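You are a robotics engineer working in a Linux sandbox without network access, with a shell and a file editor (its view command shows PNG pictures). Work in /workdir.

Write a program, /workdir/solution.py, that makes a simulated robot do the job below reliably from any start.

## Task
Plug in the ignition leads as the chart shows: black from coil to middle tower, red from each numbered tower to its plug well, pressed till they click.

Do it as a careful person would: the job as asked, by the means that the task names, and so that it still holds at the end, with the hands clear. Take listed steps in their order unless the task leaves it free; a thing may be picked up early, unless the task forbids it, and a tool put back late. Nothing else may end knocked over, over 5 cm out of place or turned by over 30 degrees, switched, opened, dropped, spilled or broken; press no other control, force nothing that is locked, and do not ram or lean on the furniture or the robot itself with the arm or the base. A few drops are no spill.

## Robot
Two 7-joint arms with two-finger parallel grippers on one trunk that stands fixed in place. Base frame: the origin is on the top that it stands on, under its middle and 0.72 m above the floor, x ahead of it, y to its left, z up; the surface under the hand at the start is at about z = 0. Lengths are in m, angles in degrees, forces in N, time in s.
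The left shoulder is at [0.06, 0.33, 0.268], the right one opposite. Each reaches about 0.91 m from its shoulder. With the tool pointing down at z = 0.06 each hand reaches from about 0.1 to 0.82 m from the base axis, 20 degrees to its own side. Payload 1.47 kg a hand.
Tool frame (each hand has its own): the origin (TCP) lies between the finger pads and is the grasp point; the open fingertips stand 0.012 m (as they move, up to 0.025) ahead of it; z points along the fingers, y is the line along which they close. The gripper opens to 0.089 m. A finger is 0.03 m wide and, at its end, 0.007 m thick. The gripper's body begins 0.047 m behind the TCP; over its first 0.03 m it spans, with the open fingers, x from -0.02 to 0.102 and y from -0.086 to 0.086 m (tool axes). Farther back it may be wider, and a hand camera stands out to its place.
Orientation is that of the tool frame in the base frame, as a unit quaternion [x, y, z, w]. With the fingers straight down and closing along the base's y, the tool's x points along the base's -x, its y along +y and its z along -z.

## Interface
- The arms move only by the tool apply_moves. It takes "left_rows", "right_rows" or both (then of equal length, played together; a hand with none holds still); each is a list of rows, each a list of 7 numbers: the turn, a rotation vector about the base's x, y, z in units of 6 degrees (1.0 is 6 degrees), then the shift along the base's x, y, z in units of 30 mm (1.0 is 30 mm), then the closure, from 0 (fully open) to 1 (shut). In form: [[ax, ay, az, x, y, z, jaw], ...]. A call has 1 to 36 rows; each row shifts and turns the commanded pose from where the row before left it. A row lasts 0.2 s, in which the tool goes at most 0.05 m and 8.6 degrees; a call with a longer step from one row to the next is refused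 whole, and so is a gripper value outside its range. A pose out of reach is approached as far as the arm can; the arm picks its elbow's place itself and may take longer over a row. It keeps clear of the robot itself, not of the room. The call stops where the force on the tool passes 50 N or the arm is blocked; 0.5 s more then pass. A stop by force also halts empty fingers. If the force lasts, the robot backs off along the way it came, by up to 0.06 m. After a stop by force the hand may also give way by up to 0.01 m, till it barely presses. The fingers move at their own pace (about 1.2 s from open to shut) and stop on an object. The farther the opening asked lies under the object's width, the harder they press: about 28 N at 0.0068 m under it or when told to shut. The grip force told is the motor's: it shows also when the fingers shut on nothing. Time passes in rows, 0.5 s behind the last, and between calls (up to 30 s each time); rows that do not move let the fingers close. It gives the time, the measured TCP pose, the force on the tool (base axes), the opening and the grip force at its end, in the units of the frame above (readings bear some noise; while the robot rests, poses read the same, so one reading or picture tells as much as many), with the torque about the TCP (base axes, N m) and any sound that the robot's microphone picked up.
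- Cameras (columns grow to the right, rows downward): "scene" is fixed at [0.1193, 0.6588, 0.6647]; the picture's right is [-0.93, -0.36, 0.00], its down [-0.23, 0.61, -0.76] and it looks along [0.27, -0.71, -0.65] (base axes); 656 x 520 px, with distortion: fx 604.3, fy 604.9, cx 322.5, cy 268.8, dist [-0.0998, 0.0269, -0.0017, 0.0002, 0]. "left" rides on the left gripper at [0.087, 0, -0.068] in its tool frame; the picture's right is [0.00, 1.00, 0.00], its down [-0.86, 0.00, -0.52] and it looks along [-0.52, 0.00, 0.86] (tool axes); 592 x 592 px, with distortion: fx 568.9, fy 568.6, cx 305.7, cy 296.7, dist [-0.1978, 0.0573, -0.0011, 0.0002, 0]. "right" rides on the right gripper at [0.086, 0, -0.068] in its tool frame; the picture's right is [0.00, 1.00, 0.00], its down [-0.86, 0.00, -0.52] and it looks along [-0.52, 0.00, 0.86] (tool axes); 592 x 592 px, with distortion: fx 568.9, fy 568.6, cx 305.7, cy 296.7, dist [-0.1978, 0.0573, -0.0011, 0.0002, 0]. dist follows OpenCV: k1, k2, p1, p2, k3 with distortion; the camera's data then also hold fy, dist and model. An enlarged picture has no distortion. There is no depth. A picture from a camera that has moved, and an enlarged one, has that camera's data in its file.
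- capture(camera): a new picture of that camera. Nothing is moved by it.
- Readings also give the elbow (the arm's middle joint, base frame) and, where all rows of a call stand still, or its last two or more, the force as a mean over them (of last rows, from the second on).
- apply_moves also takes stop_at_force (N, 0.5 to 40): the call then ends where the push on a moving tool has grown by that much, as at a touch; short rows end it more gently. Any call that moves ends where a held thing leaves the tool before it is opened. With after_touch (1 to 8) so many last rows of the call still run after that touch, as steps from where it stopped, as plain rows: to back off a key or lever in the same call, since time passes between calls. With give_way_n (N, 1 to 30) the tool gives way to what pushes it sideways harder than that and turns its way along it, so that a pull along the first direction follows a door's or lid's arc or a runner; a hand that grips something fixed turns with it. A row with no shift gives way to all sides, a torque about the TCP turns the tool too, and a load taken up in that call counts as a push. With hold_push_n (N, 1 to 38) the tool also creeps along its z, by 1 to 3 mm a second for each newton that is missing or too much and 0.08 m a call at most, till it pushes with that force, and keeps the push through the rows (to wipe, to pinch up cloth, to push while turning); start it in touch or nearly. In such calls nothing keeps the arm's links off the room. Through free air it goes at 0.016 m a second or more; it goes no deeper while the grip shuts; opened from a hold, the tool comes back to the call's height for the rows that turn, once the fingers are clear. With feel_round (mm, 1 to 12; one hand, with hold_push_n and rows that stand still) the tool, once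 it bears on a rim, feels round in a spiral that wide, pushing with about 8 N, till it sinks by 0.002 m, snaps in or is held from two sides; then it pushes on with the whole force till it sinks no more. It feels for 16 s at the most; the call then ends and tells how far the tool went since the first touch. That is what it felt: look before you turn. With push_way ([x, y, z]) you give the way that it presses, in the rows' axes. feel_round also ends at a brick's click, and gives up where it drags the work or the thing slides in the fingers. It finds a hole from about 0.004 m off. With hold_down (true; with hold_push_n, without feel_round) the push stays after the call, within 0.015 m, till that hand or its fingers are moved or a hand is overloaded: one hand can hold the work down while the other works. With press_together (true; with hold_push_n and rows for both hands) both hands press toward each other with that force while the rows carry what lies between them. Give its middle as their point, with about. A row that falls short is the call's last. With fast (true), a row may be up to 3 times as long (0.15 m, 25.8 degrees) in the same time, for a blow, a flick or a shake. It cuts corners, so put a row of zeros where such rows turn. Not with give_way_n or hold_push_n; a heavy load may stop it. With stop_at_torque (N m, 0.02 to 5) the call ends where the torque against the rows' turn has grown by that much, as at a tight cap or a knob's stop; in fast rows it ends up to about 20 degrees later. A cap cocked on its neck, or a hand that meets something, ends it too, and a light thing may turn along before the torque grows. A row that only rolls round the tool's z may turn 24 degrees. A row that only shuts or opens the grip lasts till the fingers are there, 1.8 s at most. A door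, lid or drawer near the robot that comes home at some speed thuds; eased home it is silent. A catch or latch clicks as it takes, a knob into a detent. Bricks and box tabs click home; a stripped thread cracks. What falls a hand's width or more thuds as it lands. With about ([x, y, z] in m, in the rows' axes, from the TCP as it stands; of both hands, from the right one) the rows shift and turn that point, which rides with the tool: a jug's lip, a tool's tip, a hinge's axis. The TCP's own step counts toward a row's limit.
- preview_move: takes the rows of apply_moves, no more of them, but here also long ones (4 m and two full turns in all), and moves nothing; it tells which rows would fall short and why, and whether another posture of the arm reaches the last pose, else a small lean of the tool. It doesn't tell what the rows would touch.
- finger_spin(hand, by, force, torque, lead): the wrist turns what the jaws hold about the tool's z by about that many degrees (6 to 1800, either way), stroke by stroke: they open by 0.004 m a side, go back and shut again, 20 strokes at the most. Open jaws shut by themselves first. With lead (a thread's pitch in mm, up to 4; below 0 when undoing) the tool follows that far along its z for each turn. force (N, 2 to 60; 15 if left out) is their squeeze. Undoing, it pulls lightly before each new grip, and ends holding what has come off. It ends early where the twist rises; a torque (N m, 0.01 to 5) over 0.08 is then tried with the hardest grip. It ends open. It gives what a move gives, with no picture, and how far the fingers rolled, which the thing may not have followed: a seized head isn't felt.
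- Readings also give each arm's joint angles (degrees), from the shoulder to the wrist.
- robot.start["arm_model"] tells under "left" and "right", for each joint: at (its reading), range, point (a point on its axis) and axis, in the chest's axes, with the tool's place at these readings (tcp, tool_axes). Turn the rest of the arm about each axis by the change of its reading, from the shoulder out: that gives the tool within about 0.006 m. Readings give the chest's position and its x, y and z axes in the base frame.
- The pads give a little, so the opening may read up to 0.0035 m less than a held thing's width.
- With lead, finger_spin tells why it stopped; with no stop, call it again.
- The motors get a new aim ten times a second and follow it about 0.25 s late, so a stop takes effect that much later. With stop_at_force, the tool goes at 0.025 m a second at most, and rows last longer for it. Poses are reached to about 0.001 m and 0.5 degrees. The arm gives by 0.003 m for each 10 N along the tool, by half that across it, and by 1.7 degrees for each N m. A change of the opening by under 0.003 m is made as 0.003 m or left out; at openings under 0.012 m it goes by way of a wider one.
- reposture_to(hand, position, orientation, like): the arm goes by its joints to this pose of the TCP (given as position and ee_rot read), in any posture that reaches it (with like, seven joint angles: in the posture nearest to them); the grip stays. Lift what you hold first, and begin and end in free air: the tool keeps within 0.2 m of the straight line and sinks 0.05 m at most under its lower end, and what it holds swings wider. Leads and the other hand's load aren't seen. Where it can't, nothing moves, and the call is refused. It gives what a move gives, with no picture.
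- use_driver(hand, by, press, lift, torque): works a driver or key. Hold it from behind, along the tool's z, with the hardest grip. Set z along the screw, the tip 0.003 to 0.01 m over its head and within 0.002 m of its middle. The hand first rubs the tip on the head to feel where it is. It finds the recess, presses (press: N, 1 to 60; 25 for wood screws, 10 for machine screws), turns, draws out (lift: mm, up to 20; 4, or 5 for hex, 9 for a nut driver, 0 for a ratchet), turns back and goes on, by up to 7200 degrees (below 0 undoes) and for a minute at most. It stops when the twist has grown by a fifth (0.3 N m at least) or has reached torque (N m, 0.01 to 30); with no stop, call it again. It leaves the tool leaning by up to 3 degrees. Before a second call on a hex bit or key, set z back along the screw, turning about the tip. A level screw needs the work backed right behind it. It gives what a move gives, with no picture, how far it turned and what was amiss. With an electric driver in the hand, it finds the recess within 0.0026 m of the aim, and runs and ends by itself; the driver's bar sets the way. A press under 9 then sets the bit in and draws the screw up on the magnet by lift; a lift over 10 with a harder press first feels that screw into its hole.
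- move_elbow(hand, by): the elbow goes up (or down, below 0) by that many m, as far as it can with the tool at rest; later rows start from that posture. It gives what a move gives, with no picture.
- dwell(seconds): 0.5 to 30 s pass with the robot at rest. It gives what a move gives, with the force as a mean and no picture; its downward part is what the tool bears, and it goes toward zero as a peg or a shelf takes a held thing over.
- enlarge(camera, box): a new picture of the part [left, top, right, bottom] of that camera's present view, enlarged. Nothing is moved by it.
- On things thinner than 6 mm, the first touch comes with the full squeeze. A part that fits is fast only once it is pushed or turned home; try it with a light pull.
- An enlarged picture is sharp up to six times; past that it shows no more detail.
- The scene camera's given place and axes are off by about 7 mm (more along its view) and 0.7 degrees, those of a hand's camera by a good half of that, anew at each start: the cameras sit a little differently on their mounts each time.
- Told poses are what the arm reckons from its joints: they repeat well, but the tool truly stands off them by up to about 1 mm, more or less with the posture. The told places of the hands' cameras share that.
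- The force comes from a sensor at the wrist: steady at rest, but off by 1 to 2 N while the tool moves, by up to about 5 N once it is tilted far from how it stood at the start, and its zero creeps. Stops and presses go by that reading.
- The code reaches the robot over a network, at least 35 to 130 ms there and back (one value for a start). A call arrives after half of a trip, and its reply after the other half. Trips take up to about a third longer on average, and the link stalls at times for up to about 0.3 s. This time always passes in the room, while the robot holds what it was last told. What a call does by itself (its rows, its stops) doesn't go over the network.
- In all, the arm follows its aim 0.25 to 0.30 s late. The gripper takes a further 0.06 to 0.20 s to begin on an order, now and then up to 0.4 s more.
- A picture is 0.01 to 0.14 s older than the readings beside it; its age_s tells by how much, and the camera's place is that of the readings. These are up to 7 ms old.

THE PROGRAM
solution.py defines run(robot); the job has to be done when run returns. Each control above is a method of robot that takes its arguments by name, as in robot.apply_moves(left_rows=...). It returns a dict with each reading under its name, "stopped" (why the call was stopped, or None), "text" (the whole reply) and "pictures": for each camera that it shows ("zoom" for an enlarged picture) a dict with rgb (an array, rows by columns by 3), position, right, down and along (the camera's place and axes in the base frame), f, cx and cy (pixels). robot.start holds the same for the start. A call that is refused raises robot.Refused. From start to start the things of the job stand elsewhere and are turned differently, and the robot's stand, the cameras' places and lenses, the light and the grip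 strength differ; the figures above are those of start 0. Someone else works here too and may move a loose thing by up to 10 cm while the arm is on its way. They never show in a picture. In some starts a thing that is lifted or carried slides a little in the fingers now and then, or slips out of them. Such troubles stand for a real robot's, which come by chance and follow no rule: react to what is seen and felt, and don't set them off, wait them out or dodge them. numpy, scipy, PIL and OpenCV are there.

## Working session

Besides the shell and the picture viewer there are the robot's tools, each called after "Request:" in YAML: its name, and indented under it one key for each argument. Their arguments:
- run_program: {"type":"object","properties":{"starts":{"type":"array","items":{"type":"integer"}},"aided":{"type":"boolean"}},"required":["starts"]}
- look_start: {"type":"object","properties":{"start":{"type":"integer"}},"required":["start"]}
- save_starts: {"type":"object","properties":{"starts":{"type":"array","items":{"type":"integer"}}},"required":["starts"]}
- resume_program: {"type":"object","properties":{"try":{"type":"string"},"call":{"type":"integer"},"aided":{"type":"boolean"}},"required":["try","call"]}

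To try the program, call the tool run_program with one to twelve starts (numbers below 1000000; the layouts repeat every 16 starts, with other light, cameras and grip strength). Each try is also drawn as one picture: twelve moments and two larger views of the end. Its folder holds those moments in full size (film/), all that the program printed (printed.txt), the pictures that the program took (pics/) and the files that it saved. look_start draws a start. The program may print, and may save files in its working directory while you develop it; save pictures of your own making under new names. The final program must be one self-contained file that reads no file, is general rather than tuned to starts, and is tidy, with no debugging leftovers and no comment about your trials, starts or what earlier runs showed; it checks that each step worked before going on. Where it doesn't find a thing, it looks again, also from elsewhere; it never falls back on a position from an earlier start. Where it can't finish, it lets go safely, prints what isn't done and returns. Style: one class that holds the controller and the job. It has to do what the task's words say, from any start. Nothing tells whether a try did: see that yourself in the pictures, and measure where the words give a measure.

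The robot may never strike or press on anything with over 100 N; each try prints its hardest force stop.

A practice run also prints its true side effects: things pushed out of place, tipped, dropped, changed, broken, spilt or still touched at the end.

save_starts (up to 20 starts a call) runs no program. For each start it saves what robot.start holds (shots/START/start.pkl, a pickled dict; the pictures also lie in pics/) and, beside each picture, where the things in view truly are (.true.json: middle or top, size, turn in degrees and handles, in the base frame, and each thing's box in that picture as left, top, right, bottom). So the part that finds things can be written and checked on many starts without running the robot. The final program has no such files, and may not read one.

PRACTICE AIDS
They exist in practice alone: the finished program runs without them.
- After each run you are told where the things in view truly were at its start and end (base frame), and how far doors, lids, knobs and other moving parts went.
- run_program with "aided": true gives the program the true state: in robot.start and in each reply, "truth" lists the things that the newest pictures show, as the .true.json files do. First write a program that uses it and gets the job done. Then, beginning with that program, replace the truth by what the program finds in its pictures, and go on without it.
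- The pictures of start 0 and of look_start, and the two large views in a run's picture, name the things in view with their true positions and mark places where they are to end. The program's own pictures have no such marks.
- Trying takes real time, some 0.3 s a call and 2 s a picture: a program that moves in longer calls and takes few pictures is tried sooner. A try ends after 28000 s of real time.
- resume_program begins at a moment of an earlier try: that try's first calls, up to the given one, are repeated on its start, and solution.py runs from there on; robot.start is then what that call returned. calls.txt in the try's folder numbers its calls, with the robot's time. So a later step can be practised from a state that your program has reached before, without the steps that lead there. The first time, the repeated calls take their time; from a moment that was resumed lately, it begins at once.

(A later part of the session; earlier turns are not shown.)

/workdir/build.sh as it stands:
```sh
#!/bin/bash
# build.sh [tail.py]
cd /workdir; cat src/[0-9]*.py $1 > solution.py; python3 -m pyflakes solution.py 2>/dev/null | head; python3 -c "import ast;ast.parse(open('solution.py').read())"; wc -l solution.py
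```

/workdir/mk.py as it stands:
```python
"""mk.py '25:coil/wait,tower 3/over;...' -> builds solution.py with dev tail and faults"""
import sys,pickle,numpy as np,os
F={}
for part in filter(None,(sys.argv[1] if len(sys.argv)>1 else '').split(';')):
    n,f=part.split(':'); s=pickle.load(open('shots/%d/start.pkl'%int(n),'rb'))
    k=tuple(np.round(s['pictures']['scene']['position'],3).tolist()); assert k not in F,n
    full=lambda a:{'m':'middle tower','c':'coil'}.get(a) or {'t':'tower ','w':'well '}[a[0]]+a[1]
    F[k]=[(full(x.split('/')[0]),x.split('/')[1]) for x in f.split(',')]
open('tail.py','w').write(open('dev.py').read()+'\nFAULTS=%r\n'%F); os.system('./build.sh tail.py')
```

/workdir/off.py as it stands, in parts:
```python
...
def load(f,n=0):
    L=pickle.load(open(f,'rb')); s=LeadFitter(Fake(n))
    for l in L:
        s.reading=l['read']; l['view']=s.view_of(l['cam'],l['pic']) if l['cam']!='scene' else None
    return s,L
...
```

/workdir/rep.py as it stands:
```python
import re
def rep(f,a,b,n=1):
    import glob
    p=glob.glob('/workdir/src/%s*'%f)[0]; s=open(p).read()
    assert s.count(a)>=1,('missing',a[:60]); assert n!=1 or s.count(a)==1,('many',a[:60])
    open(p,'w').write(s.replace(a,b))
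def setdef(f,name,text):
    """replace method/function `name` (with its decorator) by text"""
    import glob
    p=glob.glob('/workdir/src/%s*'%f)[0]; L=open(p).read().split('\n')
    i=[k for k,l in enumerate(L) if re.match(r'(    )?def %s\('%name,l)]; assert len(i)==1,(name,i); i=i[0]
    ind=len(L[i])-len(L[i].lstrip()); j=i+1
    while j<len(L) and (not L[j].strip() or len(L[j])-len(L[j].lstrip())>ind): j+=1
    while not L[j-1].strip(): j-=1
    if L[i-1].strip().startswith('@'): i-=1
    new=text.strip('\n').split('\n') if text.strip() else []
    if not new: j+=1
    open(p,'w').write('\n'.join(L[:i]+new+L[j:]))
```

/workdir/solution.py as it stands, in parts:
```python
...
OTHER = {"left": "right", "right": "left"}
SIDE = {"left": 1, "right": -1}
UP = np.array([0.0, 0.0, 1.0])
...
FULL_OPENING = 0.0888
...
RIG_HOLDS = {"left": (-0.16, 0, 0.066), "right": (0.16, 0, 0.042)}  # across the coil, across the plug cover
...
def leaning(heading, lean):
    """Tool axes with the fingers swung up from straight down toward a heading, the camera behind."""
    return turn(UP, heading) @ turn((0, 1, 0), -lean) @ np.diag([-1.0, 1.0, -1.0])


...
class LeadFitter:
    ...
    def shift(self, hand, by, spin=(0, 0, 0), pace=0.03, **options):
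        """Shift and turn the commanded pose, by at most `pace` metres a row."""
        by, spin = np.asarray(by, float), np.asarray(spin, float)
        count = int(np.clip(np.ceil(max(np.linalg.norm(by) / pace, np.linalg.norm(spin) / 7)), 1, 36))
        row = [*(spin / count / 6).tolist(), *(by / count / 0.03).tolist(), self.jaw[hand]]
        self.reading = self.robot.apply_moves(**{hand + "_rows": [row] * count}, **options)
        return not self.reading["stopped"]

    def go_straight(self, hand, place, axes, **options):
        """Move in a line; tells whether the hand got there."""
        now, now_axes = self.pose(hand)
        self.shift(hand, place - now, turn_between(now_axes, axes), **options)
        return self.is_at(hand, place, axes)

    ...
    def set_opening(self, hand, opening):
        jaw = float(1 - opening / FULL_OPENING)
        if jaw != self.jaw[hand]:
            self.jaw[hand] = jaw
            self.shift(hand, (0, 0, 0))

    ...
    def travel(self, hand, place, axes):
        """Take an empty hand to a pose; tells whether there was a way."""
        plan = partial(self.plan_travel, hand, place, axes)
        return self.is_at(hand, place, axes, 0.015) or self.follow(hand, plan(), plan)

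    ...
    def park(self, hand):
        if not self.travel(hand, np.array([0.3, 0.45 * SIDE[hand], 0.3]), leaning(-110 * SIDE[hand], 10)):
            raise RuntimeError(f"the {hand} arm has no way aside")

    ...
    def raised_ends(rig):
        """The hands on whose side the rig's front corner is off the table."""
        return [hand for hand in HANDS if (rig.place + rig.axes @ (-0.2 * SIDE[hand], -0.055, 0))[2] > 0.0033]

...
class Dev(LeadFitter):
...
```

View /workdir/v/a.png

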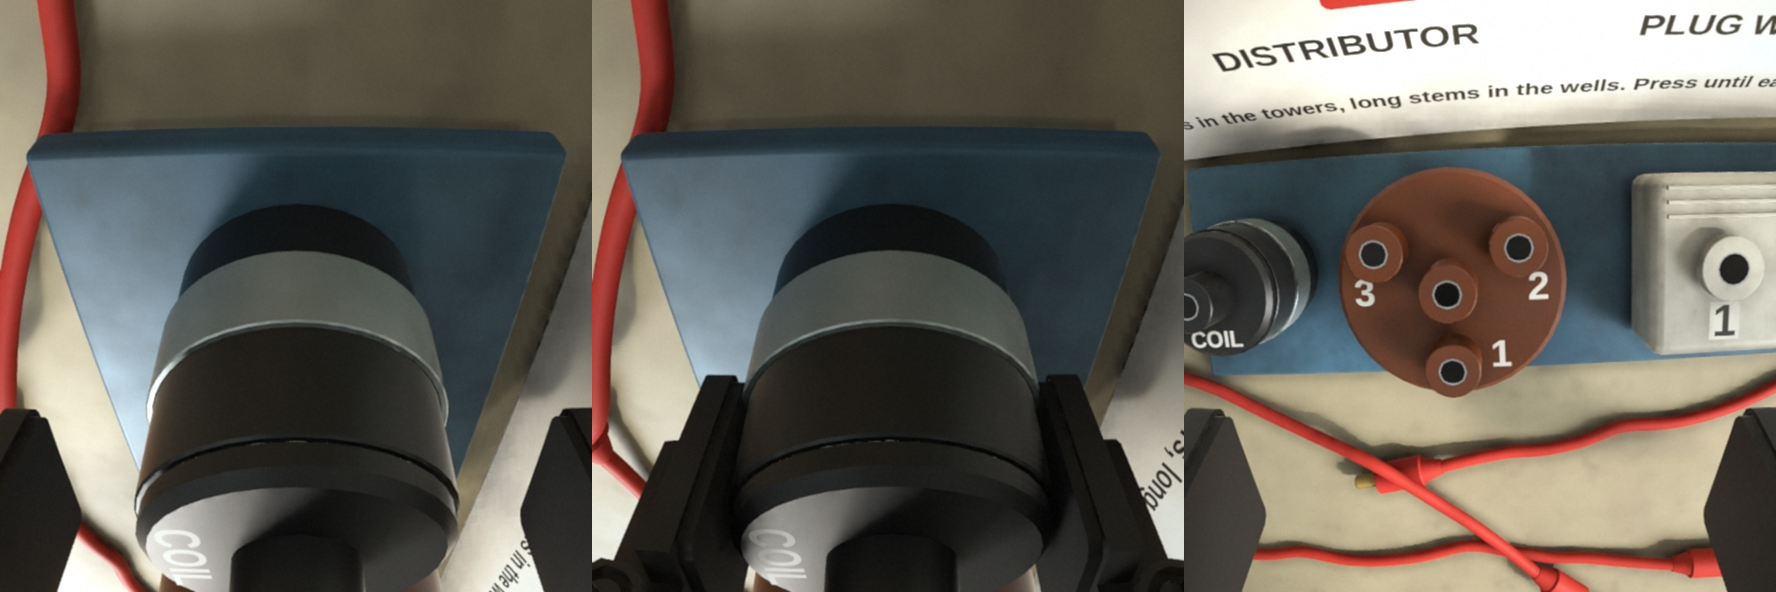

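```bash
cd /workdir && python3 - <<'E'
from rep import *
setdef('70','ease_rig_off','''
    def ease_rig_off(self, hand):
        """Grip an end of the rig that stands on a lead, take some of its weight, and slide it off
        toward the chart."""
        self.nudges += 1
        place = self.rig.place + self.rig.axes @ RIG_HOLDS[hand]
        axes = self.rig.axes @ leaning(90 - 90 * SIDE[hand], 10)
        self.park(OTHER[hand])
        self.set_opening(hand, FULL_OPENING)
        if not self.travel(hand, place + 0.06 * UP, axes):
            raise RuntimeError(f"the {hand} hand has no way to the rig's raised end")
        self.rig_is_sure = False
        if self.go_straight(hand, place, axes, pace=0.005, stop_at_force=6):
            self.set_opening(hand, 0)
            for step in (0.005 * UP, (0.011 + 0.003 * self.nudges) * self.rig.axes[:, 1], -0.008 * UP):
                self.shift(hand, step, pace=0.001, stop_at_force=25)
            self.set_opening(hand, FULL_OPENING)
        self.shift(hand, 0.07 * UP, pace=0.012)
''')
E
cat > early.py <<'E'

class Early(BaseException): pass
def _stop(s,lead):
    print('RAISED',s.raised_ends(s.rig),'nudges',s.nudges,'setbacks',s.setbacks); raise Early()
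Dev.pick_up=_stop
_run=run
def run(robot):
    try: _run(robot)
    except Early: pass
E
python3 mk.py && cat early.py >> solution.py
```

```text
1526 solution.py
```

Request:
run_program:
  starts: [441,409,425,9,25,41,105,201,217,57,73,89]
  aided: true

```text
start 441: the program ran to its end; ended at 142 s after 78 calls; force stops 0; side effects: none; picture: runs/032_start441/film.png
truly, at the start (base frame, m): coil lead middle [0.181, -0.042, 0.005]; short lead boot middle [0.159, 0.096, 0.009], turned 19.0 degrees; short lead boot middle [0.204, -0.18, 0.009], turned -173.0 degrees; spark plug lead middle [0.378, -0.129, 0.005]; short lead boot middle [0.328, 0.049, 0.008], turned 18.0 degrees; long lead boot middle [0.418, -0.318, 0.008], turned -169.0 degrees; spark plug lead middle [0.269, 0.046, 0.005]; short lead boot middle [0.258, 0.23, 0.009], turned 5.0 degrees; long lead boot middle [0.28, -0.147, 0.009], turned -174.0 degrees; spark plug lead middle [0.344, 0.106, 0.011]; short lead boot middle [0.39, 0.283, 0.009], turned -13.0 degrees; long lead boot middle [0.253, -0.06, 0.01], turned 164.0 degrees; ignition chart middle [0.607, 0.031, 0.133], turned -81.0 degrees; ignition rig middle [0.45, -0.04, 0.049], turned -81.0 degrees; fuse box lid middle [0.399, -0.559, 0.03], turned -81.0 degrees; main fuse middle [0.278, -0.532, 0.006], turned -81.0 degrees
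truly, at the end (base frame, m): coil lead middle [0.181, -0.042, 0.005]; short lead boot middle [0.159, 0.096, 0.009], turned 19.0 degrees; short lead boot middle [0.204, -0.18, 0.009], turned -173.0 degrees; spark plug lead middle [0.378, -0.129, 0.005]; short lead boot middle [0.328, 0.049, 0.009], turned 18.0 degrees; long lead boot middle [0.418, -0.318, 0.008], turned -169.0 degrees; spark plug lead middle [0.269, 0.046, 0.005]; short lead boot middle [0.258, 0.23, 0.009], turned 3.0 degrees; long lead boot middle [0.28, -0.147, 0.009], turned -177.0 degrees; spark plug lead middle [0.345, 0.106, 0.011]; short lead boot middle [0.391, 0.282, 0.009], turned -14.0 degrees; long lead boot middle [0.254, -0.061, 0.01], turned 172.0 degrees; ignition rig middle [0.459, -0.036, 0.049], turned -80.0 degrees; ignition chart middle [0.607, 0.031, 0.133], turned -81.0 degrees; fuse box lid middle [0.399, -0.559, 0.03], turned -81.0 degrees
RAISED ['right'] nudges 2 setbacks 0
plugged 0 real 197 s

start 409: the program ran to its end; ended at 136 s after 79 calls; force stops 0; side effects: none; picture: runs/032_start409/film.png
truly, at the start (base frame, m): coil lead middle [0.181, -0.042, 0.005]; short lead boot middle [0.159, 0.096, 0.009], turned 19.0 degrees; short lead boot middle [0.204, -0.18, 0.009], turned -173.0 degrees; spark plug lead middle [0.378, -0.129, 0.005]; short lead boot middle [0.328, 0.049, 0.008], turned 18.0 degrees; long lead boot middle [0.418, -0.318, 0.008], turned -169.0 degrees; spark plug lead middle [0.269, 0.046, 0.005]; short lead boot middle [0.258, 0.23, 0.009], turned 5.0 degrees; long lead boot middle [0.28, -0.147, 0.009], turned -174.0 degrees; spark plug lead middle [0.344, 0.106, 0.011]; short lead boot middle [0.39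, 0.283, 0.009], turned -13.0 degrees; long lead boot middle [0.253, -0.06, 0.01], turned 164.0 degrees; ignition rig middle [0.45, -0.04, 0.049], turned -81.0 degrees; ignition chart middle [0.607, 0.031, 0.133], turned -81.0 degrees; fuse box lid middle [0.399, -0.559, 0.03], turned -81.0 degrees; main fuse middle [0.278, -0.532, 0.006], turned -81.0 degrees
truly, at the end (base frame, m): coil lead middle [0.181, -0.042, 0.005]; short lead boot middle [0.159, 0.096, 0.009], turned 19.0 degrees; short lead boot middle [0.204, -0.18, 0.009], turned -173.0 degrees; spark plug lead middle [0.378, -0.129, 0.005]; short lead boot middle [0.327, 0.049, 0.009], turned 18.0 degrees; long lead boot middle [0.418, -0.318, 0.009], turned -169.0 degrees; spark plug lead middle [0.269, 0.046, 0.005]; short lead boot middle [0.258, 0.23, 0.009], turned 3.0 degrees; long lead boot middle [0.28, -0.147, 0.009], turned -177.0 degrees; spark plug lead middle [0.343, 0.106, 0.012]; short lead boot middle [0.387, 0.284, 0.009], turned -10.0 degrees; long lead boot middle [0.256, -0.063, 0.009], turned 151.0 degrees; ignition rig middle [0.459, -0.036, 0.046], turned -84.0 degrees; ignition chart middle [0.61, 0.031, 0.133], turned -82.0 degrees; fuse box lid middle [0.399, -0.559, 0.03], turned -81.0 degrees; main fuse middle [0.278, -0.532, 0.006], turned -81.0 degrees
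RAISED [] nudges 2 setbacks 0
plugged 0 real 195 s

start 425: the program ran to its end; ended at 132 s after 78 calls; force stops 0; side effects: none; picture: runs/032_start425/film.png
truly, at the start (base frame, m): coil lead middle [0.181, -0.042, 0.005]; short lead boot middle [0.159, 0.096, 0.009], turned 19.0 degrees; short lead boot middle [0.204, -0.18, 0.009], turned -173.0 degrees; spark plug lead middle [0.378, -0.129, 0.005]; short lead boot middle [0.328, 0.049, 0.008], turned 18.0 degrees; long lead boot middle [0.418, -0.318, 0.008], turned -169.0 degrees; spark plug lead middle [0.269, 0.045, 0.005]; short lead boot middle [0.258, 0.23, 0.009], turned 5.0 degrees; long lead boot middle [0.28, -0.147, 0.009], turned -174.0 degrees; spark plug lead middle [0.344, 0.106, 0.011]; short lead boot middle [0.39, 0.282, 0.009], turned -13.0 degrees; long lead boot middle [0.253, -0.06, 0.01], turned 164.0 degrees; ignition rig middle [0.45, -0.04, 0.049], turned -81.0 degrees; ignition chart middle [0.607, 0.031, 0.133], turned -81.0 degrees
truly, at the end (base frame, m): coil lead middle [0.181, -0.042, 0.005]; short lead boot middle [0.159, 0.096, 0.009], turned 19.0 degrees; short lead boot middle [0.204, -0.18, 0.009], turned -173.0 degrees; spark plug lead middle [0.378, -0.129, 0.005]; short lead boot middle [0.328, 0.049, 0.009], turned 18.0 degrees; long lead boot middle [0.418, -0.318, 0.008], turned -169.0 degrees; spark plug lead middle [0.269, 0.045, 0.005]; short lead boot middle [0.258, 0.23, 0.009], turned 3.0 degrees; long lead boot middle [0.28, -0.147, 0.009], turned -177.0 degrees; spark plug lead middle [0.345, 0.106, 0.011]; short lead boot middle [0.391, 0.282, 0.009], turned -14.0 degrees; long lead boot middle [0.254, -0.061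, 0.01], turned 174.0 degrees; ignition rig middle [0.459, -0.036, 0.049], turned -80.0 degrees; ignition chart middle [0.607, 0.031, 0.133], turned -81.0 degrees; fuse box lid middle [0.399, -0.559, 0.03], turned -81.0 degrees; main fuse middle [0.278, -0.532, 0.006], turned -81.0 degrees
RAISED ['right'] nudges 2 setbacks 0
plugged 0 real 195 s

start 9: the program ran to its end; ended at 142 s after 79 calls; force stops 0; side effects: none; picture: runs/032_start9/film.png
truly, at the start (base frame, m): coil lead middle [0.181, -0.042, 0.005]; short lead boot middle [0.159, 0.096, 0.009], turned 19.0 degrees; short lead boot middle [0.204, -0.18, 0.009], turned -173.0 degrees; spark plug lead middle [0.378, -0.129, 0.005]; short lead boot middle [0.328, 0.049, 0.008], turned 18.0 degrees; long lead boot middle [0.418, -0.318, 0.008], turned -169.0 degrees; spark plug lead middle [0.269, 0.046, 0.005]; short lead boot middle [0.258, 0.23, 0.009], turned 5.0 degrees; long lead boot middle [0.28, -0.147, 0.009], turned -174.0 degrees; spark plug lead middle [0.344, 0.106, 0.011]; short lead boot middle [0.39, 0.283, 0.009], turned -13.0 degrees; long lead boot middle [0.253, -0.06, 0.01], turned 164.0 degrees; ignition rig middle [0.45, -0.04, 0.049], turned -81.0 degrees; ignition chart middle [0.607, 0.031, 0.133], turned -81.0 degrees; fuse box lid middle [0.399, -0.559, 0.03], turned -81.0 degrees
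truly, at the end (base frame, m): coil lead middle [0.181, -0.042, 0.005]; short lead boot middle [0.159, 0.096, 0.009], turned 19.0 degrees; short lead boot middle [0.204, -0.18, 0.009], turned -173.0 degrees; spark plug lead middle [0.378, -0.129, 0.005]; short lead boot middle [0.327, 0.049, 0.009], turned 18.0 degrees; long lead boot middle [0.418, -0.318, 0.008], turned -169.0 degrees; spark plug lead middle [0.269, 0.046, 0.005]; short lead boot middle [0.258, 0.23, 0.009], turned 3.0 degrees; long lead boot middle [0.28, -0.147, 0.009], turned -177.0 degrees; spark plug lead middle [0.343, 0.106, 0.012]; short lead boot middle [0.387, 0.284, 0.009], turned -10.0 degrees; long lead boot middle [0.256, -0.063, 0.009], turned 152.0 degrees; ignition rig middle [0.457, -0.037, 0.046], turned -83.0 degrees; ignition chart middle [0.607, 0.031, 0.133], turned -81.0 degrees; fuse box lid middle [0.399, -0.559, 0.03], turned -81.0 degrees
RAISED [] nudges 2 setbacks 0
plugged 0 real 200 s

start 25: the program ran to its end; ended at 93 s after 50 calls; force stops 0; side effects: none; picture: runs/032_start25/film.png
truly, at the start (base frame, m): coil lead middle [0.181, -0.042, 0.005]; short lead boot middle [0.159, 0.096, 0.009], turned 19.0 degrees; short lead boot middle [0.204, -0.18, 0.009], turned -173.0 degrees; spark plug lead middle [0.378, -0.129, 0.005]; short lead boot middle [0.328, 0.049, 0.008], turned 18.0 degrees; long lead boot middle [0.418, -0.318, 0.008], turned -169.0 degrees; spark plug lead middle [0.269, 0.046, 0.005]; short lead boot middle [0.258, 0.23, 0.009], turned 5.0 degrees; long lead boot middle [0.28, -0.147, 0.009], turned -174.0 degrees; spark plug lead middle [0.344, 0.106, 0.011]; short lead boot middle [0.39, 0.283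, 0.009], turned -13.0 degrees; long lead boot middle [0.253, -0.06, 0.01], turned 164.0 degrees; ignition chart middle [0.607, 0.031, 0.133], turned -81.0 degrees; ignition rig middle [0.45, -0.04, 0.049], turned -81.0 degrees; fuse box lid middle [0.399, -0.559, 0.03], turned -81.0 degrees; main fuse middle [0.278, -0.532, 0.006], turned -81.0 degrees
truly, at the end (base frame, m): coil lead middle [0.181, -0.042, 0.005]; short lead boot middle [0.159, 0.096, 0.009], turned 19.0 degrees; short lead boot middle [0.204, -0.18, 0.009], turned -173.0 degrees; spark plug lead middle [0.378, -0.129, 0.005]; short lead boot middle [0.327, 0.049, 0.009], turned 18.0 degrees; long lead boot middle [0.418, -0.318, 0.009], turned -169.0 degrees; spark plug lead middle [0.269, 0.046, 0.005]; short lead boot middle [0.258, 0.23, 0.009], turned 3.0 degrees; long lead boot middle [0.28, -0.147, 0.009], turned -177.0 degrees; spark plug lead middle [0.343, 0.106, 0.012]; short lead boot middle [0.386, 0.284, 0.009], turned -10.0 degrees; long lead boot middle [0.253, -0.061, 0.009], turned 149.0 degrees; ignition rig middle [0.455, -0.037, 0.046], turned -83.0 degrees; ignition chart middle [0.607, 0.031, 0.133], turned -81.0 degrees; fuse box lid middle [0.399, -0.559, 0.03], turned -81.0 degrees
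RAISED [] nudges 1 setbacks 0
plugged 0 real 141 s

start 41: the program ran to its end; ended at 132 s after 79 calls; force stops 0; side effects: none; picture: runs/032_start41/film.png
truly, at the start (base frame, m): coil lead middle [0.181, -0.042, 0.005]; short lead boot middle [0.159, 0.096, 0.009], turned 19.0 degrees; short lead boot middle [0.204, -0.18, 0.009], turned -173.0 degrees; spark plug lead middle [0.378, -0.129, 0.005]; short lead boot middle [0.328, 0.049, 0.008], turned 18.0 degrees; long lead boot middle [0.418, -0.318, 0.008], turned -169.0 degrees; spark plug lead middle [0.269, 0.045, 0.005]; short lead boot middle [0.258, 0.23, 0.009], turned 5.0 degrees; long lead boot middle [0.28, -0.147, 0.009], turned -174.0 degrees; spark plug lead middle [0.344, 0.106, 0.011]; short lead boot middle [0.39, 0.282, 0.009], turned -13.0 degrees; long lead boot middle [0.253, -0.06, 0.01], turned 164.0 degrees; ignition chart middle [0.607, 0.031, 0.133], turned -81.0 degrees; ignition rig middle [0.45, -0.04, 0.049], turned -81.0 degrees
truly, at the end (base frame, m): coil lead middle [0.181, -0.042, 0.005]; short lead boot middle [0.159, 0.096, 0.009], turned 19.0 degrees; short lead boot middle [0.204, -0.18, 0.009], turned -173.0 degrees; spark plug lead middle [0.378, -0.129, 0.005]; short lead boot middle [0.327, 0.049, 0.009], turned 18.0 degrees; long lead boot middle [0.418, -0.318, 0.009], turned -169.0 degrees; spark plug lead middle [0.269, 0.045, 0.005]; short lead boot middle [0.258, 0.23, 0.009], turned 3.0 degrees; long lead boot middle [0.28, -0.147, 0.009], turned -177.0 degrees; spark plug lead middle [0.343, 0.106, 0.012]; short lead boot middle [0.387, 0.284, 0.009], turned -9.0 degrees; long lead boot middle [0.253, -0.061,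 0.009], turned 149.0 degrees; ignition rig middle [0.456, -0.037, 0.046], turned -83.0 degrees; ignition chart middle [0.607, 0.031, 0.133], turned -81.0 degrees; fuse box lid middle [0.399, -0.559, 0.03], turned -81.0 degrees
RAISED [] nudges 2 setbacks 0
plugged 0 real 195 s

start 105: the program ran to its end; ended at 128 s after 79 calls; force stops 0; side effects: none; picture: runs/032_start105/film.png
truly, at the start (base frame, m): coil lead middle [0.181, -0.042, 0.005]; short lead boot middle [0.159, 0.096, 0.009], turned 19.0 degrees; short lead boot middle [0.204, -0.18, 0.009], turned -173.0 degrees; spark plug lead middle [0.378, -0.129, 0.005]; short lead boot middle [0.328, 0.049, 0.008], turned 18.0 degrees; long lead boot middle [0.418, -0.318, 0.008], turned -169.0 degrees; spark plug lead middle [0.269, 0.046, 0.005]; short lead boot middle [0.258, 0.23, 0.009], turned 5.0 degrees; long lead boot middle [0.28, -0.147, 0.009], turned -174.0 degrees; spark plug lead middle [0.344, 0.106, 0.011]; short lead boot middle [0.39, 0.283, 0.009], turned -13.0 degrees; long lead boot middle [0.253, -0.06, 0.01], turned 164.0 degrees; ignition chart middle [0.607, 0.031, 0.133], turned -81.0 degrees; ignition rig middle [0.45, -0.04, 0.049], turned -81.0 degrees; fuse box lid middle [0.399, -0.559, 0.03], turned -81.0 degrees
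truly, at the end (base frame, m): coil lead middle [0.181, -0.042, 0.005]; short lead boot middle [0.159, 0.096, 0.009], turned 19.0 degrees; short lead boot middle [0.204, -0.18, 0.009], turned -173.0 degrees; spark plug lead middle [0.378, -0.129, 0.005]; short lead boot middle [0.327, 0.049, 0.009], turned 18.0 degrees; long lead boot middle [0.418, -0.318, 0.008], turned -169.0 degrees; spark plug lead middle [0.269, 0.046, 0.005]; short lead boot middle [0.258, 0.23, 0.009], turned 3.0 degrees; long lead boot middle [0.28, -0.147, 0.009], turned -177.0 degrees; spark plug lead middle [0.343, 0.106, 0.012]; short lead boot middle [0.387, 0.284, 0.009], turned -9.0 degrees; long lead boot middle [0.255, -0.062, 0.009], turned 151.0 degrees; ignition rig middle [0.457, -0.037, 0.046], turned -83.0 degrees; ignition chart middle [0.607, 0.031, 0.133], turned -81.0 degrees; fuse box lid middle [0.399, -0.559, 0.03], turned -81.0 degrees; main fuse middle [0.278, -0.532, 0.006], turned -81.0 degrees
RAISED [] nudges 2 setbacks 0
plugged 0 real 192 s

start 201: the program ran to its end; ended at 140 s after 79 calls; force stops 0; side effects: none; picture: runs/032_start201/film.png
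truly, at the start (base frame, m): coil lead middle [0.181, -0.042, 0.005]; short lead boot middle [0.159, 0.096, 0.009], turned 19.0 degrees; short lead boot middle [0.204, -0.18, 0.009], turned -173.0 degrees; spark plug lead middle [0.378, -0.129, 0.005]; short lead boot middle [0.328, 0.049, 0.008], turned 18.0 degrees; long lead boot middle [0.418, -0.318, 0.008], turned -169.0 degrees; spark plug lead middle [0.269, 0.045, 0.005]; short lead boot middle [0.258, 0.23, 0.009], turned 5.0 degrees; long lead boot middle [0.28, -0.147, 0.009], turned -174.0 degrees; spark plug lead middle [0.344, 0.106, 0.011]; short lead boot middle [0.39, 0.282, 0.009], turned -13.0 degrees; long lead boot middle [0.253, -0.06, 0.01], turned 164.0 degrees; ignition chart middle [0.607, 0.031, 0.133], turned -81.0 degrees; ignition rig middle [0.45, -0.04, 0.049], turned -81.0 degrees
truly, at the end (base frame, m): coil lead middle [0.181, -0.042, 0.005]; short lead boot middle [0.159, 0.096, 0.009], turned 19.0 degrees; short lead boot middle [0.204, -0.18, 0.009], turned -173.0 degrees; spark plug lead middle [0.378, -0.129, 0.005]; short lead boot middle [0.327, 0.049, 0.009], turned 18.0 degrees; long lead boot middle [0.418, -0.318, 0.009], turned -169.0 degrees; spark plug lead middle [0.269, 0.045, 0.005]; short lead boot middle [0.258, 0.23, 0.009], turned 3.0 degrees; long lead boot middle [0.28, -0.147, 0.009], turned -177.0 degrees; spark plug lead middle [0.343, 0.106, 0.012]; short lead boot middle [0.387, 0.284, 0.009], turned -9.0 degrees; long lead boot middle [0.253, -0.061, 0.009], turned 149.0 degrees; ignition rig middle [0.458, -0.036, 0.046], turned -84.0 degrees; ignition chart middle [0.609, 0.031, 0.133], turned -81.0 degrees; fuse box lid middle [0.399,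 -0.559, 0.03], turned -81.0 degrees; main fuse middle [0.278, -0.532, 0.006], turned -81.0 degrees
RAISED [] nudges 2 setbacks 0
plugged 0 real 198 s

start 217: the program ran to its end; ended at 138 s after 79 calls; force stops 0; side effects: none; picture: runs/032_start217/film.png
truly, at the start (base frame, m): coil lead middle [0.181, -0.042, 0.005]; short lead boot middle [0.159, 0.096, 0.009], turned 19.0 degrees; short lead boot middle [0.204, -0.18, 0.009], turned -173.0 degrees; spark plug lead middle [0.378, -0.129, 0.005]; short lead boot middle [0.328, 0.049, 0.008], turned 18.0 degrees; long lead boot middle [0.418, -0.318, 0.008], turned -169.0 degrees; spark plug lead middle [0.269, 0.046, 0.005]; short lead boot middle [0.258, 0.23, 0.009], turned 5.0 degrees; long lead boot middle [0.28, -0.147, 0.009], turned -174.0 degrees; spark plug lead middle [0.344, 0.106, 0.011]; short lead boot middle [0.39, 0.283, 0.009], turned -13.0 degrees; long lead boot middle [0.253, -0.06, 0.01], turned 164.0 degrees; ignition chart middle [0.607, 0.031, 0.133], turned -81.0 degrees; ignition rig middle [0.45, -0.04, 0.049], turned -81.0 degrees; fuse box lid middle [0.399, -0.559, 0.03], turned -81.0 degrees; main fuse middle [0.278, -0.532, 0.006], turned -81.0 degrees
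truly, at the end (base frame, m): coil lead middle [0.181, -0.042, 0.005]; short lead boot middle [0.159, 0.096, 0.009], turned 19.0 degrees; short lead boot middle [0.204, -0.18, 0.009], turned -173.0 degrees; spark plug lead middle [0.378, -0.129, 0.005]; short lead boot middle [0.327, 0.049, 0.009], turned 18.0 degrees; long lead boot middle [0.418, -0.318, 0.009], turned -169.0 degrees; spark plug lead middle [0.269, 0.046, 0.005]; short lead boot middle [0.258, 0.23, 0.009], turned 3.0 degrees; long lead boot middle [0.28, -0.147, 0.009], turned -177.0 degrees; spark plug lead middle [0.343, 0.106, 0.012]; short lead boot middle [0.387, 0.284, 0.009], turned -11.0 degrees; long lead boot middle [0.256, -0.063, 0.009], turned 152.0 degrees; ignition rig middle [0.457, -0.037, 0.046], turned -83.0 degrees; ignition chart middle [0.607, 0.031, 0.133], turned -81.0 degrees; fuse box lid middle [0.399, -0.559, 0.03], turned -81.0 degrees
RAISED [] nudges 2 setbacks 0
plugged 0 real 200 s

start 57: the program ran to its end; ended at 137 s after 80 calls; force stops 0; side effects: none; picture: runs/032_start57/film.png
truly, at the start (base frame, m): coil lead middle [0.181, -0.042, 0.005]; short lead boot middle [0.159, 0.096, 0.009], turned 19.0 degrees; short lead boot middle [0.204, -0.18, 0.009], turned -173.0 degrees; spark plug lead middle [0.378, -0.129, 0.005]; short lead boot middle [0.328, 0.049, 0.008], turned 18.0 degrees; long lead boot middle [0.418, -0.318, 0.008], turned -169.0 degrees; spark plug lead middle [0.269, 0.046, 0.005]; short lead boot middle [0.258, 0.23, 0.009], turned 5.0 degrees; long lead boot middle [0.28, -0.147, 0.009], turned -174.0 degrees; spark plug lead middle [0.344, 0.106, 0.011]; short lead boot middle [0.39, 0.283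, 0.009], turned -13.0 degrees; long lead boot middle [0.253, -0.06, 0.01], turned 164.0 degrees; ignition chart middle [0.607, 0.031, 0.133], turned -81.0 degrees; ignition rig middle [0.45, -0.04, 0.049], turned -81.0 degrees; fuse box lid middle [0.399, -0.559, 0.03], turned -81.0 degrees
truly, at the end (base frame, m): coil lead middle [0.181, -0.042, 0.005]; short lead boot middle [0.159, 0.096, 0.009], turned 19.0 degrees; short lead boot middle [0.204, -0.18, 0.009], turned -173.0 degrees; spark plug lead middle [0.378, -0.129, 0.005]; short lead boot middle [0.327, 0.049, 0.009], turned 18.0 degrees; long lead boot middle [0.418, -0.318, 0.009], turned -169.0 degrees; spark plug lead middle [0.269, 0.046, 0.005]; short lead boot middle [0.258, 0.23, 0.009], turned 3.0 degrees; long lead boot middle [0.28, -0.147, 0.009], turned -177.0 degrees; spark plug lead middle [0.343, 0.106, 0.012]; short lead boot middle [0.387, 0.284, 0.009], turned -9.0 degrees; long lead boot middle [0.253, -0.061, 0.009], turned 149.0 degrees; ignition rig middle [0.46, -0.036, 0.046], turned -84.0 degrees; ignition chart middle [0.611, 0.031, 0.133], turned -82.0 degrees; fuse box lid middle [0.399, -0.559, 0.03], turned -81.0 degrees; main fuse middle [0.278, -0.532, 0.006], turned -81.0 degrees
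RAISED [] nudges 2 setbacks 0
plugged 0 real 203 s

start 73: the program ran to its end; ended at 135 s after 79 calls; force stops 0; side effects: none; picture: runs/032_start73/film.png
truly, at the start (base frame, m): coil lead middle [0.181, -0.042, 0.005]; short lead boot middle [0.159, 0.096, 0.009], turned 19.0 degrees; short lead boot middle [0.204, -0.18, 0.009], turned -173.0 degrees; spark plug lead middle [0.378, -0.129, 0.005]; short lead boot middle [0.328, 0.049, 0.008], turned 18.0 degrees; long lead boot middle [0.418, -0.318, 0.008], turned -169.0 degrees; spark plug lead middle [0.269, 0.046, 0.005]; short lead boot middle [0.258, 0.23, 0.009], turned 5.0 degrees; long lead boot middle [0.28, -0.147, 0.009], turned -174.0 degrees; spark plug lead middle [0.344, 0.106, 0.011]; short lead boot middle [0.39, 0.283, 0.009], turned -13.0 degrees; long lead boot middle [0.253, -0.06, 0.01], turned 164.0 degrees; ignition chart middle [0.607, 0.031, 0.133], turned -81.0 degrees; ignition rig middle [0.45, -0.04, 0.049], turned -81.0 degrees; fuse box lid middle [0.399, -0.559, 0.03], turned -81.0 degrees; main fuse middle [0.278, -0.532, 0.006], turned -81.0 degrees
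truly, at the end (base frame, m): coil lead middle [0.181, -0.042, 0.005]; short lead boot middle [0.159, 0.096, 0.009], turned 19.0 degrees; short lead boot middle [0.204, -0.18, 0.009], turned -173.0 degrees; spark plug lead middle [0.378, -0.129, 0.005]; short lead boot middle [0.327, 0.049, 0.009], turned 18.0 degrees; long lead boot middle [0.418, -0.318, 0.009], turned -169.0 degrees; spark plug lead middle [0.269, 0.046, 0.005]; short lead boot middle [0.258, 0.23, 0.009], turned 3.0 degrees; long lead boot middle [0.28, -0.147, 0.009], turned -177.0 degrees; spark plug lead middle [0.343, 0.106, 0.012]; short lead boot middle [0.387, 0.284, 0.009], turned -9.0 degrees; long lead boot middle [0.253, -0.061, 0.009], turned 149.0 degrees; ignition rig middle [0.456, -0.037, 0.046], turned -83.0 degrees; ignition chart middle [0.607, 0.031, 0.133], turned -81.0 degrees; fuse box lid middle [0.399, -0.559, 0.03], turned -81.0 degrees
RAISED [] nudges 2 setbacks 0
plugged 0 real 204 s

start 89: the program ran to its end; ended at 137 s after 80 calls; force stops 0; side effects: none; picture: runs/032_start89/film.png
truly, at the start (base frame, m): coil lead middle [0.181, -0.042, 0.005]; short lead boot middle [0.159, 0.096, 0.009], turned 19.0 degrees; short lead boot middle [0.204, -0.18, 0.009], turned -173.0 degrees; spark plug lead middle [0.378, -0.129, 0.005]; short lead boot middle [0.328, 0.049, 0.008], turned 18.0 degrees; long lead boot middle [0.418, -0.318, 0.008], turned -169.0 degrees; spark plug lead middle [0.269, 0.046, 0.005]; short lead boot middle [0.258, 0.23, 0.009], turned 5.0 degrees; long lead boot middle [0.28, -0.147, 0.009], turned -174.0 degrees; spark plug lead middle [0.344, 0.106, 0.011]; short lead boot middle [0.39, 0.283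, 0.009], turned -13.0 degrees; long lead boot middle [0.253, -0.06, 0.01], turned 164.0 degrees; ignition chart middle [0.607, 0.031, 0.133], turned -81.0 degrees; ignition rig middle [0.45, -0.04, 0.049], turned -81.0 degrees; fuse box lid middle [0.399, -0.559, 0.03], turned -81.0 degrees
truly, at the end (base frame, m): coil lead middle [0.181, -0.042, 0.005]; short lead boot middle [0.159, 0.096, 0.009], turned 19.0 degrees; short lead boot middle [0.204, -0.18, 0.009], turned -173.0 degrees; spark plug lead middle [0.378, -0.129, 0.005]; short lead boot middle [0.327, 0.049, 0.009], turned 18.0 degrees; long lead boot middle [0.418, -0.318, 0.008], turned -169.0 degrees; spark plug lead middle [0.269, 0.046, 0.005]; short lead boot middle [0.258, 0.23, 0.009], turned 3.0 degrees; long lead boot middle [0.28, -0.147, 0.009], turned -177.0 degrees; spark plug lead middle [0.343, 0.106, 0.012]; short lead boot middle [0.387, 0.284, 0.009], turned -9.0 degrees; long lead boot middle [0.256, -0.063, 0.009], turned 152.0 degrees; ignition rig middle [0.457, -0.037, 0.046], turned -83.0 degrees; ignition chart middle [0.607, 0.031, 0.133], turned -81.0 degrees; fuse box lid middle [0.399, -0.559, 0.03], turned -81.0 degrees
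RAISED [] nudges 2 setbacks 0
plugged 0 real 202 s
```

```bash
cd /workdir && for s in 441 425 409 57 25; do echo == $s; grep -E "fit_rig|apply.*ease_rig_off|NOTE" runs/032_start$s/log.txt | tr -s ' ' | cut -c1-100; done; python3 - <<'E'
import pickle,glob,numpy as np
np.set_printoptions(suppress=True,precision=1)
for d in sorted(glob.glob('runs/032*')):
    L=pickle.load(open(d+'/log.pkl','rb')); seen=[]
    for p in L:
        r=pickle.loads(p['state'])['rig']
        if r is None or r.axes[2,2]==1: continue
        z=tuple(np.round([1000*(r.place+r.axes@(x,y,0))[2] for x,y in((-.2,-.055),(.2,-.055),(-.2,.055),(.2,.055))],1).tolist())
        if z not in seen: seen.append(z)
    print(d,seen)
E
```

```text
== 441
 21 38 fit_rig (array([450.3, -39.8, 2.2]), np.float64(-81.29)) {'left': array([ 2.2, 0.4, 10. , -5.
 24 48 . apply left [426.2 117.9 69.4] F [ 0.1 -0.1 0. ] w 88.7/88.7 [ 20 5 8 143 16 27 114] ['ease_
 25 51 . apply left [425.7 118. 69.3] F [ 0.1 -0.1 -0.1] w 54.0/88.7 [ 20 5 8 143 16 27 114] ['ease_
 26 52 . apply left [425.6 117.7 70. ] F [ 5.7 -2.2 -11.1] w 54.0/88.7 [ 20 4 8 143 16 27 114] ['eas
 27 56 . apply left [429.9 119. 68.6] F [-16. -1.7 -4.6] w 54.0/88.7 [ 20 6 8 141 16 30 112] ['ease_
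 28 58 . apply left [431.3 119.4 67.3] F [-19.9 1.9 10. ] w 54.0/88.7 [ 20 6 7 140 16 31 112] ['ease
 29 61 . apply left [430.5 119.4 67.8] F [ 0.2 0. -0.4] w 88.7/88.7 [ 20 6 7 140 16 30 112] ['ease_r
 30 63 . apply left [440.5 120.7 137.3] F [ 0.2 -0.1 -0.4] w 88.7/88.7 [ 19 -3 7 138 13 40 116] ['ea
 50 92 fit_rig (array([451.8, -39.7, 1.9]), np.float64(-81.69)) {'left': array([ 2.5, 0.5, 9.7, -4.7
 52 100 . apply right [ 476.2 -197.2 44.9] F [ 0. -0.2 0. ] w 88.7/88.7 [ 19 14 -4 134 19 35 81] ['e
 53 102 . apply right [ 476.4 -197.3 45. ] F [0. 0. 0.3] w 88.7/80.0 [ 19 14 -4 134 19 35 81] ['ease
 54 104 . apply right [ 476.4 -197.3 45.1] F [ 5.9 1.4 -11.8] w 88.7/80.0 [ 19 14 -4 134 19 35 81] [
 55 108 . apply right [ 482.2 -195.5 45.3] F [-20.9 -2. 0.1] w 88.7/80.0 [ 19 15 -4 132 18 36 80] ['
 56 110 . apply right [ 486.6 -194.5 45. ] F [-18.5 -2.8 12.2] w 88.7/80.0 [ 18 16 -4 131 19 37 80] 
 57 112 . apply right [ 486.7 -194.4 45.1] F [-0.1 0.1 0. ] w 88.7/88.7 [ 19 16 -4 131 18 37 80] ['e
 58 114 . apply right [ 493.5 -195.4 111.7] F [ 0.1 -0.1 -0.3] w 88.7/88.7 [ 19 8 -6 128 14 46 85] [
 78 142 fit_rig (array([457.2, -37.2, 1.9]), np.float64(-79.95)) {'left': array([ 2.3, 0.4, 10. , -4
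== 425
 21 34 fit_rig (array([450.4, -40.1, 2.2]), np.float64(-81.28)) {'left': array([-0.5, -6.4, 7.5, -0.
 24 45 . apply left [426.2 117.7 69.6] F [0. 0.3 0. ] w 88.7/88.7 [ 18 5 11 143 15 27 114] ['ease_ri
 25 47 . apply left [425.9 117.8 69.2] F [-0.3 0.4 0.4] w 54.0/88.7 [ 18 5 11 143 15 27 114] ['ease_
 26 48 . apply left [425.8 117.7 69.6] F [ 4.3 -2.2 -11.7] w 54.0/88.7 [ 18 5 11 143 15 27 114] ['ea
 27 52 . apply left [430.6 118.8 68.2] F [-14.6 0.9 -5.4] w 54.0/88.7 [ 17 6 10 141 15 30 113] ['eas
 28 54 . apply left [431.7 119.4 67.1] F [-19.8 5.6 10.1] w 54.0/88.7 [ 17 7 10 140 15 30 113] ['eas
 29 57 . apply left [431. 119.1 67.3] F [-0.3 0.6 0.1] w 88.7/88.7 [ 17 6 10 140 15 30 113] ['ease_r
 30 59 . apply left [439.8 119. 136.7] F [-0.2 0.4 -0.3] w 88.7/88.7 [ 17 -3 10 138 13 40 116] ['eas
 50 83 fit_rig (array([452. , -39.8, 2.1]), np.float64(-81.62)) {'left': array([-1. , -6.3, 7.4, -0.
 52 92 . apply right [ 476.9 -197.6 45.4] F [-0.3 0. 0. ] w 88.7/88.7 [ 26 14 -11 134 22 36 79] ['ea
 53 93 . apply right [ 476.9 -197.6 45.4] F [-0.5 -0.3 -0.1] w 88.7/79.9 [ 26 14 -12 134 22 36 79] [
 54 95 . apply right [ 476.9 -197.6 45.5] F [ 5.8 1.3 -12.3] w 88.7/79.9 [ 26 14 -12 134 22 36 79] [
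 55 99 . apply right [ 486.7 -195. 45.5] F [-12.2 -1.8 -4.9] w 88.7/79.9 [ 26 16 -11 131 21 38 78] [
 56 101 . apply right [ 487.2 -194.5 45.3] F [-19.7 -3.3 12.4] w 88.7/79.9 [ 26 16 -11 130 21 38 78]
 57 103 . apply right [ 487.2 -194.5 45.4] F [-0.3 -0.1 0. ] w 88.7/88.7 [ 26 16 -11 130 21 38 78] [
 58 105 . apply right [ 493.8 -195.7 113.1] F [-0.1 -0.3 -0.3] w 88.7/88.7 [ 26 8 -13 128 16 47 84] 
 78 132 fit_rig (array([457.1, -37.5, 2.1]), np.float64(-79.81)) {'left': array([-0.9, -6.6, 7.8, -1
== 409
 21 35 fit_rig (array([450.7, -39.6, 2.2]), np.float64(-81.23)) {'left': array([ -0.1, 0. , 0.6, -11
 24 46 . apply left [426.3 117.6 70.2] F [ 0.1 -0.3 0.2] w 88.9/88.9 [ 23 4 6 143 16 27 114] ['ease_
 25 48 . apply left [426. 117.5 70.1] F [ 0.6 -0.2 0.5] w 54.0/88.9 [ 23 4 6 143 16 27 114] ['ease_r
 26 50 . apply left [425.9 117.4 70.5] F [ 6.2 -2.8 -11.1] w 54.0/88.9 [ 23 4 6 143 16 27 114] ['eas
 27 54 . apply left [430.3 119. 68.9] F [-12.9 -3.7 -4.3] w 54.0/88.9 [ 22 6 6 141 16 30 112] ['ease
 28 56 . apply left [431.4 119.6 67.8] F [-16. -0.3 9.5] w 54.0/88.9 [ 22 6 6 141 16 30 112] ['ease_
 29 58 . apply left [430.9 119.4 68. ] F [-0.3 -0.5 0.1] w 88.9/88.9 [ 22 6 6 141 16 30 112] ['ease_
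 30 60 . apply left [440.5 121.1 137.5] F [-0.1 0.1 -0.1] w 88.9/88.9 [ 21 -3 5 138 12 40 116] ['eas
 50 86 fit_rig (array([452. , -39.4, 2.8]), np.float64(-81.64)) {'left': array([ 1.3, 0.5, -0.1, -11
 53 96 . apply left [431.3 119.6 68.1] F [ 0.1 -0.3 -0.1] w 88.9/88.9 [ 18 6 9 141 18 30 110] ['ease
 54 99 . apply left [430.9 119.5 68.2] F [-0.1 -0.2 -0.3] w 54.0/88.9 [ 18 6 9 141 18 30 110] ['ease
 55 100 . apply left [429.7 118.8 69.3] F [ 0.3 -1.9 -9.9] w 54.0/88.9 [ 18 6 9 142 17 29 111] ['eas
 56 104 . apply left [440.4 121.7 66.3] F [-13. 1.8 -3.8] w 54.3/88.9 [ 17 8 9 139 17 30 109] ['ease
 57 106 . apply left [442.5 121.9 66.5] F [-17.9 6.2 6.8] w 54.3/88.9 [ 17 8 9 139 17 30 109] ['ease
 58 109 . apply left [442.4 121.9 66.5] F [ 0.2 0.1 -0.2] w 88.9/88.9 [ 17 8 9 139 17 30 109] ['ease
 59 111 . apply left [448.3 121.4 136.2] F [ 0.2 -0.1 -0.6] w 88.9/88.9 [ 17 0 8 135 15 42 112] ['ea
 79 136 fit_rig (array([459.1, -36.8, -0.1]), np.float64(-83.8)) {'left': array([ 0.9, 0. , 0.8, -12
 79 136 fit_rig (array([459.2, -36.7, -0. ]), np.float64(-83.82)) {'left': array([ 0.9, 0.3, 0.8, -1
== 57
 22 36 fit_rig (array([449.9, -40. , 2.5]), np.float64(-81.4)) {'left': array([ 0.8, 3.7, 2.4, -0.8,
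 25 47 . apply left [425.6 117.5 70.3] F [-0.1 -0.6 -0.3] w 88.8/88.8 [ 24 4 4 143 16 28 113] ['ease
 26 49 . apply left [426.3 117.1 70.8] F [-0.1 -0.3 -0.1] w 54.1/88.8 [ 24 5 4 143 16 28 113] ['ease
 27 50 . apply left [426.2 117.1 71.2] F [ 4.2 -2.2 -9.3] w 54.1/88.8 [ 24 4 4 143 16 28 113] ['ease
 28 54 . apply left [430.4 118.6 69.5] F [-13.9 -0.2 -4. ] w 54.1/88.8 [ 24 6 4 140 16 31 112] ['eas
 29 56 . apply left [431.7 118.8 68.4] F [-18.5 2.6 10.5] w 54.1/88.8 [ 24 7 3 140 16 31 112] ['ease
 30 58 . apply left [431.1 118.5 68.6] F [-0.1 -0.3 -0.5] w 88.8/88.8 [ 24 6 3 140 16 31 112] ['ease
 31 60 . apply left [440.4 119.4 138. ] F [ 0.1 -0.5 -0.6] w 88.8/88.8 [ 23 -2 3 137 13 40 116] ['ea
 51 86 fit_rig (array([451.5, -39.4, 2.3]), np.float64(-81.81)) {'left': array([ 0.7, 3.9, 2.3, 0.8,
 54 97 . apply left [431.8 121.2 68.1] F [ 0. -0.3 -0.6] w 88.8/88.8 [ 18 6 8 141 18 31 109] ['ease_
 55 99 . apply left [431. 120.6 68. ] F [-2.4 0.2 1.1] w 54.1/88.8 [ 18 6 8 141 18 31 110] ['ease_ri
 56 101 . apply left [430.9 120.5 68.5] F [ 0.2 -0.6 -13.4] w 54.1/88.8 [ 18 6 8 141 18 31 110] ['ea
 57 105 . apply left [442.3 122.8 67.3] F [-13.3 3.9 -3.3] w 54.5/88.8 [ 18 8 8 139 17 31 108] ['eas
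 58 107 . apply left [443.9 123.2 67.4] F [-18.6 7.5 6.2] w 54.5/88.8 [ 18 8 8 138 17 31 108] ['ease
 59 109 . apply left [444. 123.2 67.4] F [-0.1 -0.5 -0.4] w 88.8/88.8 [ 18 8 8 139 17 31 108] ['ease
 60 111 . apply left [448.6 122.3 135.8] F [ 0. -0.2 -0.5] w 88.8/88.8 [ 17 0 7 135 14 42 112] ['eas
 80 136 fit_rig (array([460. , -37.2, -0.5]), np.float64(-84.22)) {'left': array([ 0.8, 3.8, 2.5, -0
 80 136 fit_rig (array([460.1, -37. , -0. ]), np.float64(-84.27)) {'left': array([ 0.8, 4.4, 2.1, 1.
== 25
 21 36 fit_rig (array([450.7, -38.8, 2.7]), np.float64(-81.36)) {'left': array([ 3. , -3.4, -2.8, -1
 24 48 . apply left [427.2 118.9 71.7] F [ 0. 0.3 -0.1] w 88.8/88.8 [ 24 4 4 143 16 28 113] ['ease_r
 25 51 . apply left [426.6 118.8 71.9] F [-2.7 0.2 0.7] w 54.0/88.8 [ 24 4 4 143 16 28 113] ['ease_r
 26 52 . apply left [426.5 118.7 72.3] F [ -0.4 -2.5 -11.9] w 54.0/88.8 [ 24 4 4 143 15 28 113] ['ea
 27 56 . apply left [435.6 122.1 67.8] F [-2.2 -0.9 -1.9] w 54.0/88.8 [ 23 6 4 141 16 29 111] ['ease
 28 58 . apply left [435.7 122.1 67.9] F [-9.5 3.8 11.8] w 54.0/88.8 [ 23 6 4 141 16 29 111] ['ease_
 29 62 . apply left [435.6 122.2 67.9] F [-0.1 0.3 -0.2] w 88.8/88.8 [ 23 6 4 141 16 29 111] ['ease_
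 30 64 . apply left [434.6 121. 131.9] F [-0.2 0.3 0.2] w 88.8/88.8 [ 23 -2 4 138 13 40 115] ['ease_
 50 93 fit_rig (array([455.8, -36.8, -0.1]), np.float64(-82.81)) {'left': array([ 2.6, -4. , -2.9, -
 50 93 fit_rig (array([455.9, -36.7, -0. ]), np.float64(-82.82)) {'left': array([ 2.6, -3.9, -2.9, -
runs/032_start105 [(4.1, -0.0, 3.8, -0.3), (4.2, 5.5, -0.8, 0.5)]
runs/032_start201 [(5.9, -1.6, 5.4, -2.1), (5.6, 3.5, 0.3, -1.8)]
runs/032_start217 [(0.0, 0.0, 0.0, 0.0), (5.0, -0.1, 5.0, -0.2), (5.0, 4.5, -0.0, -0.5)]
runs/032_start25 [(5.8, -0.3, 5.7, -0.4)]
runs/032_start409 [(4.2, -0.1, 4.5, 0.2), (4.6, 5.4, 0.2, 1.1)]
runs/032_start41 [(3.9, -0.2, 4.2, -0.0), (3.6, 0.2, 3.5, 0.2)]
runs/032_start425 [(0.0, 0.0, 0.0, 0.0), (3.7, 0.6, 3.8, 0.7), (3.3, 5.6, -1.4, 0.9)]
runs/032_start441 [(4.0, 0.4, 4.1, 0.4), (3.0, 5.5, -1.6, 0.9), (0.0, 0.0, 0.0, 0.0)]
runs/032_start57 [(5.0, 0.4, 4.7, 0.1), (4.7, 4.9, -0.4, -0.1)]
runs/032_start73 [(4.9, 0.0, 4.8, -0.0), (4.8, 5.1, -0.4, -0.1)]
runs/032_start89 [(4.2, -0.3, 4.2, -0.3), (3.9, 4.8, -0.6, 0.3)]
runs/032_start9 [(4.3, -0.1, 4.2, -0.2), (4.4, 4.1, 0.8, 0.6)]
```

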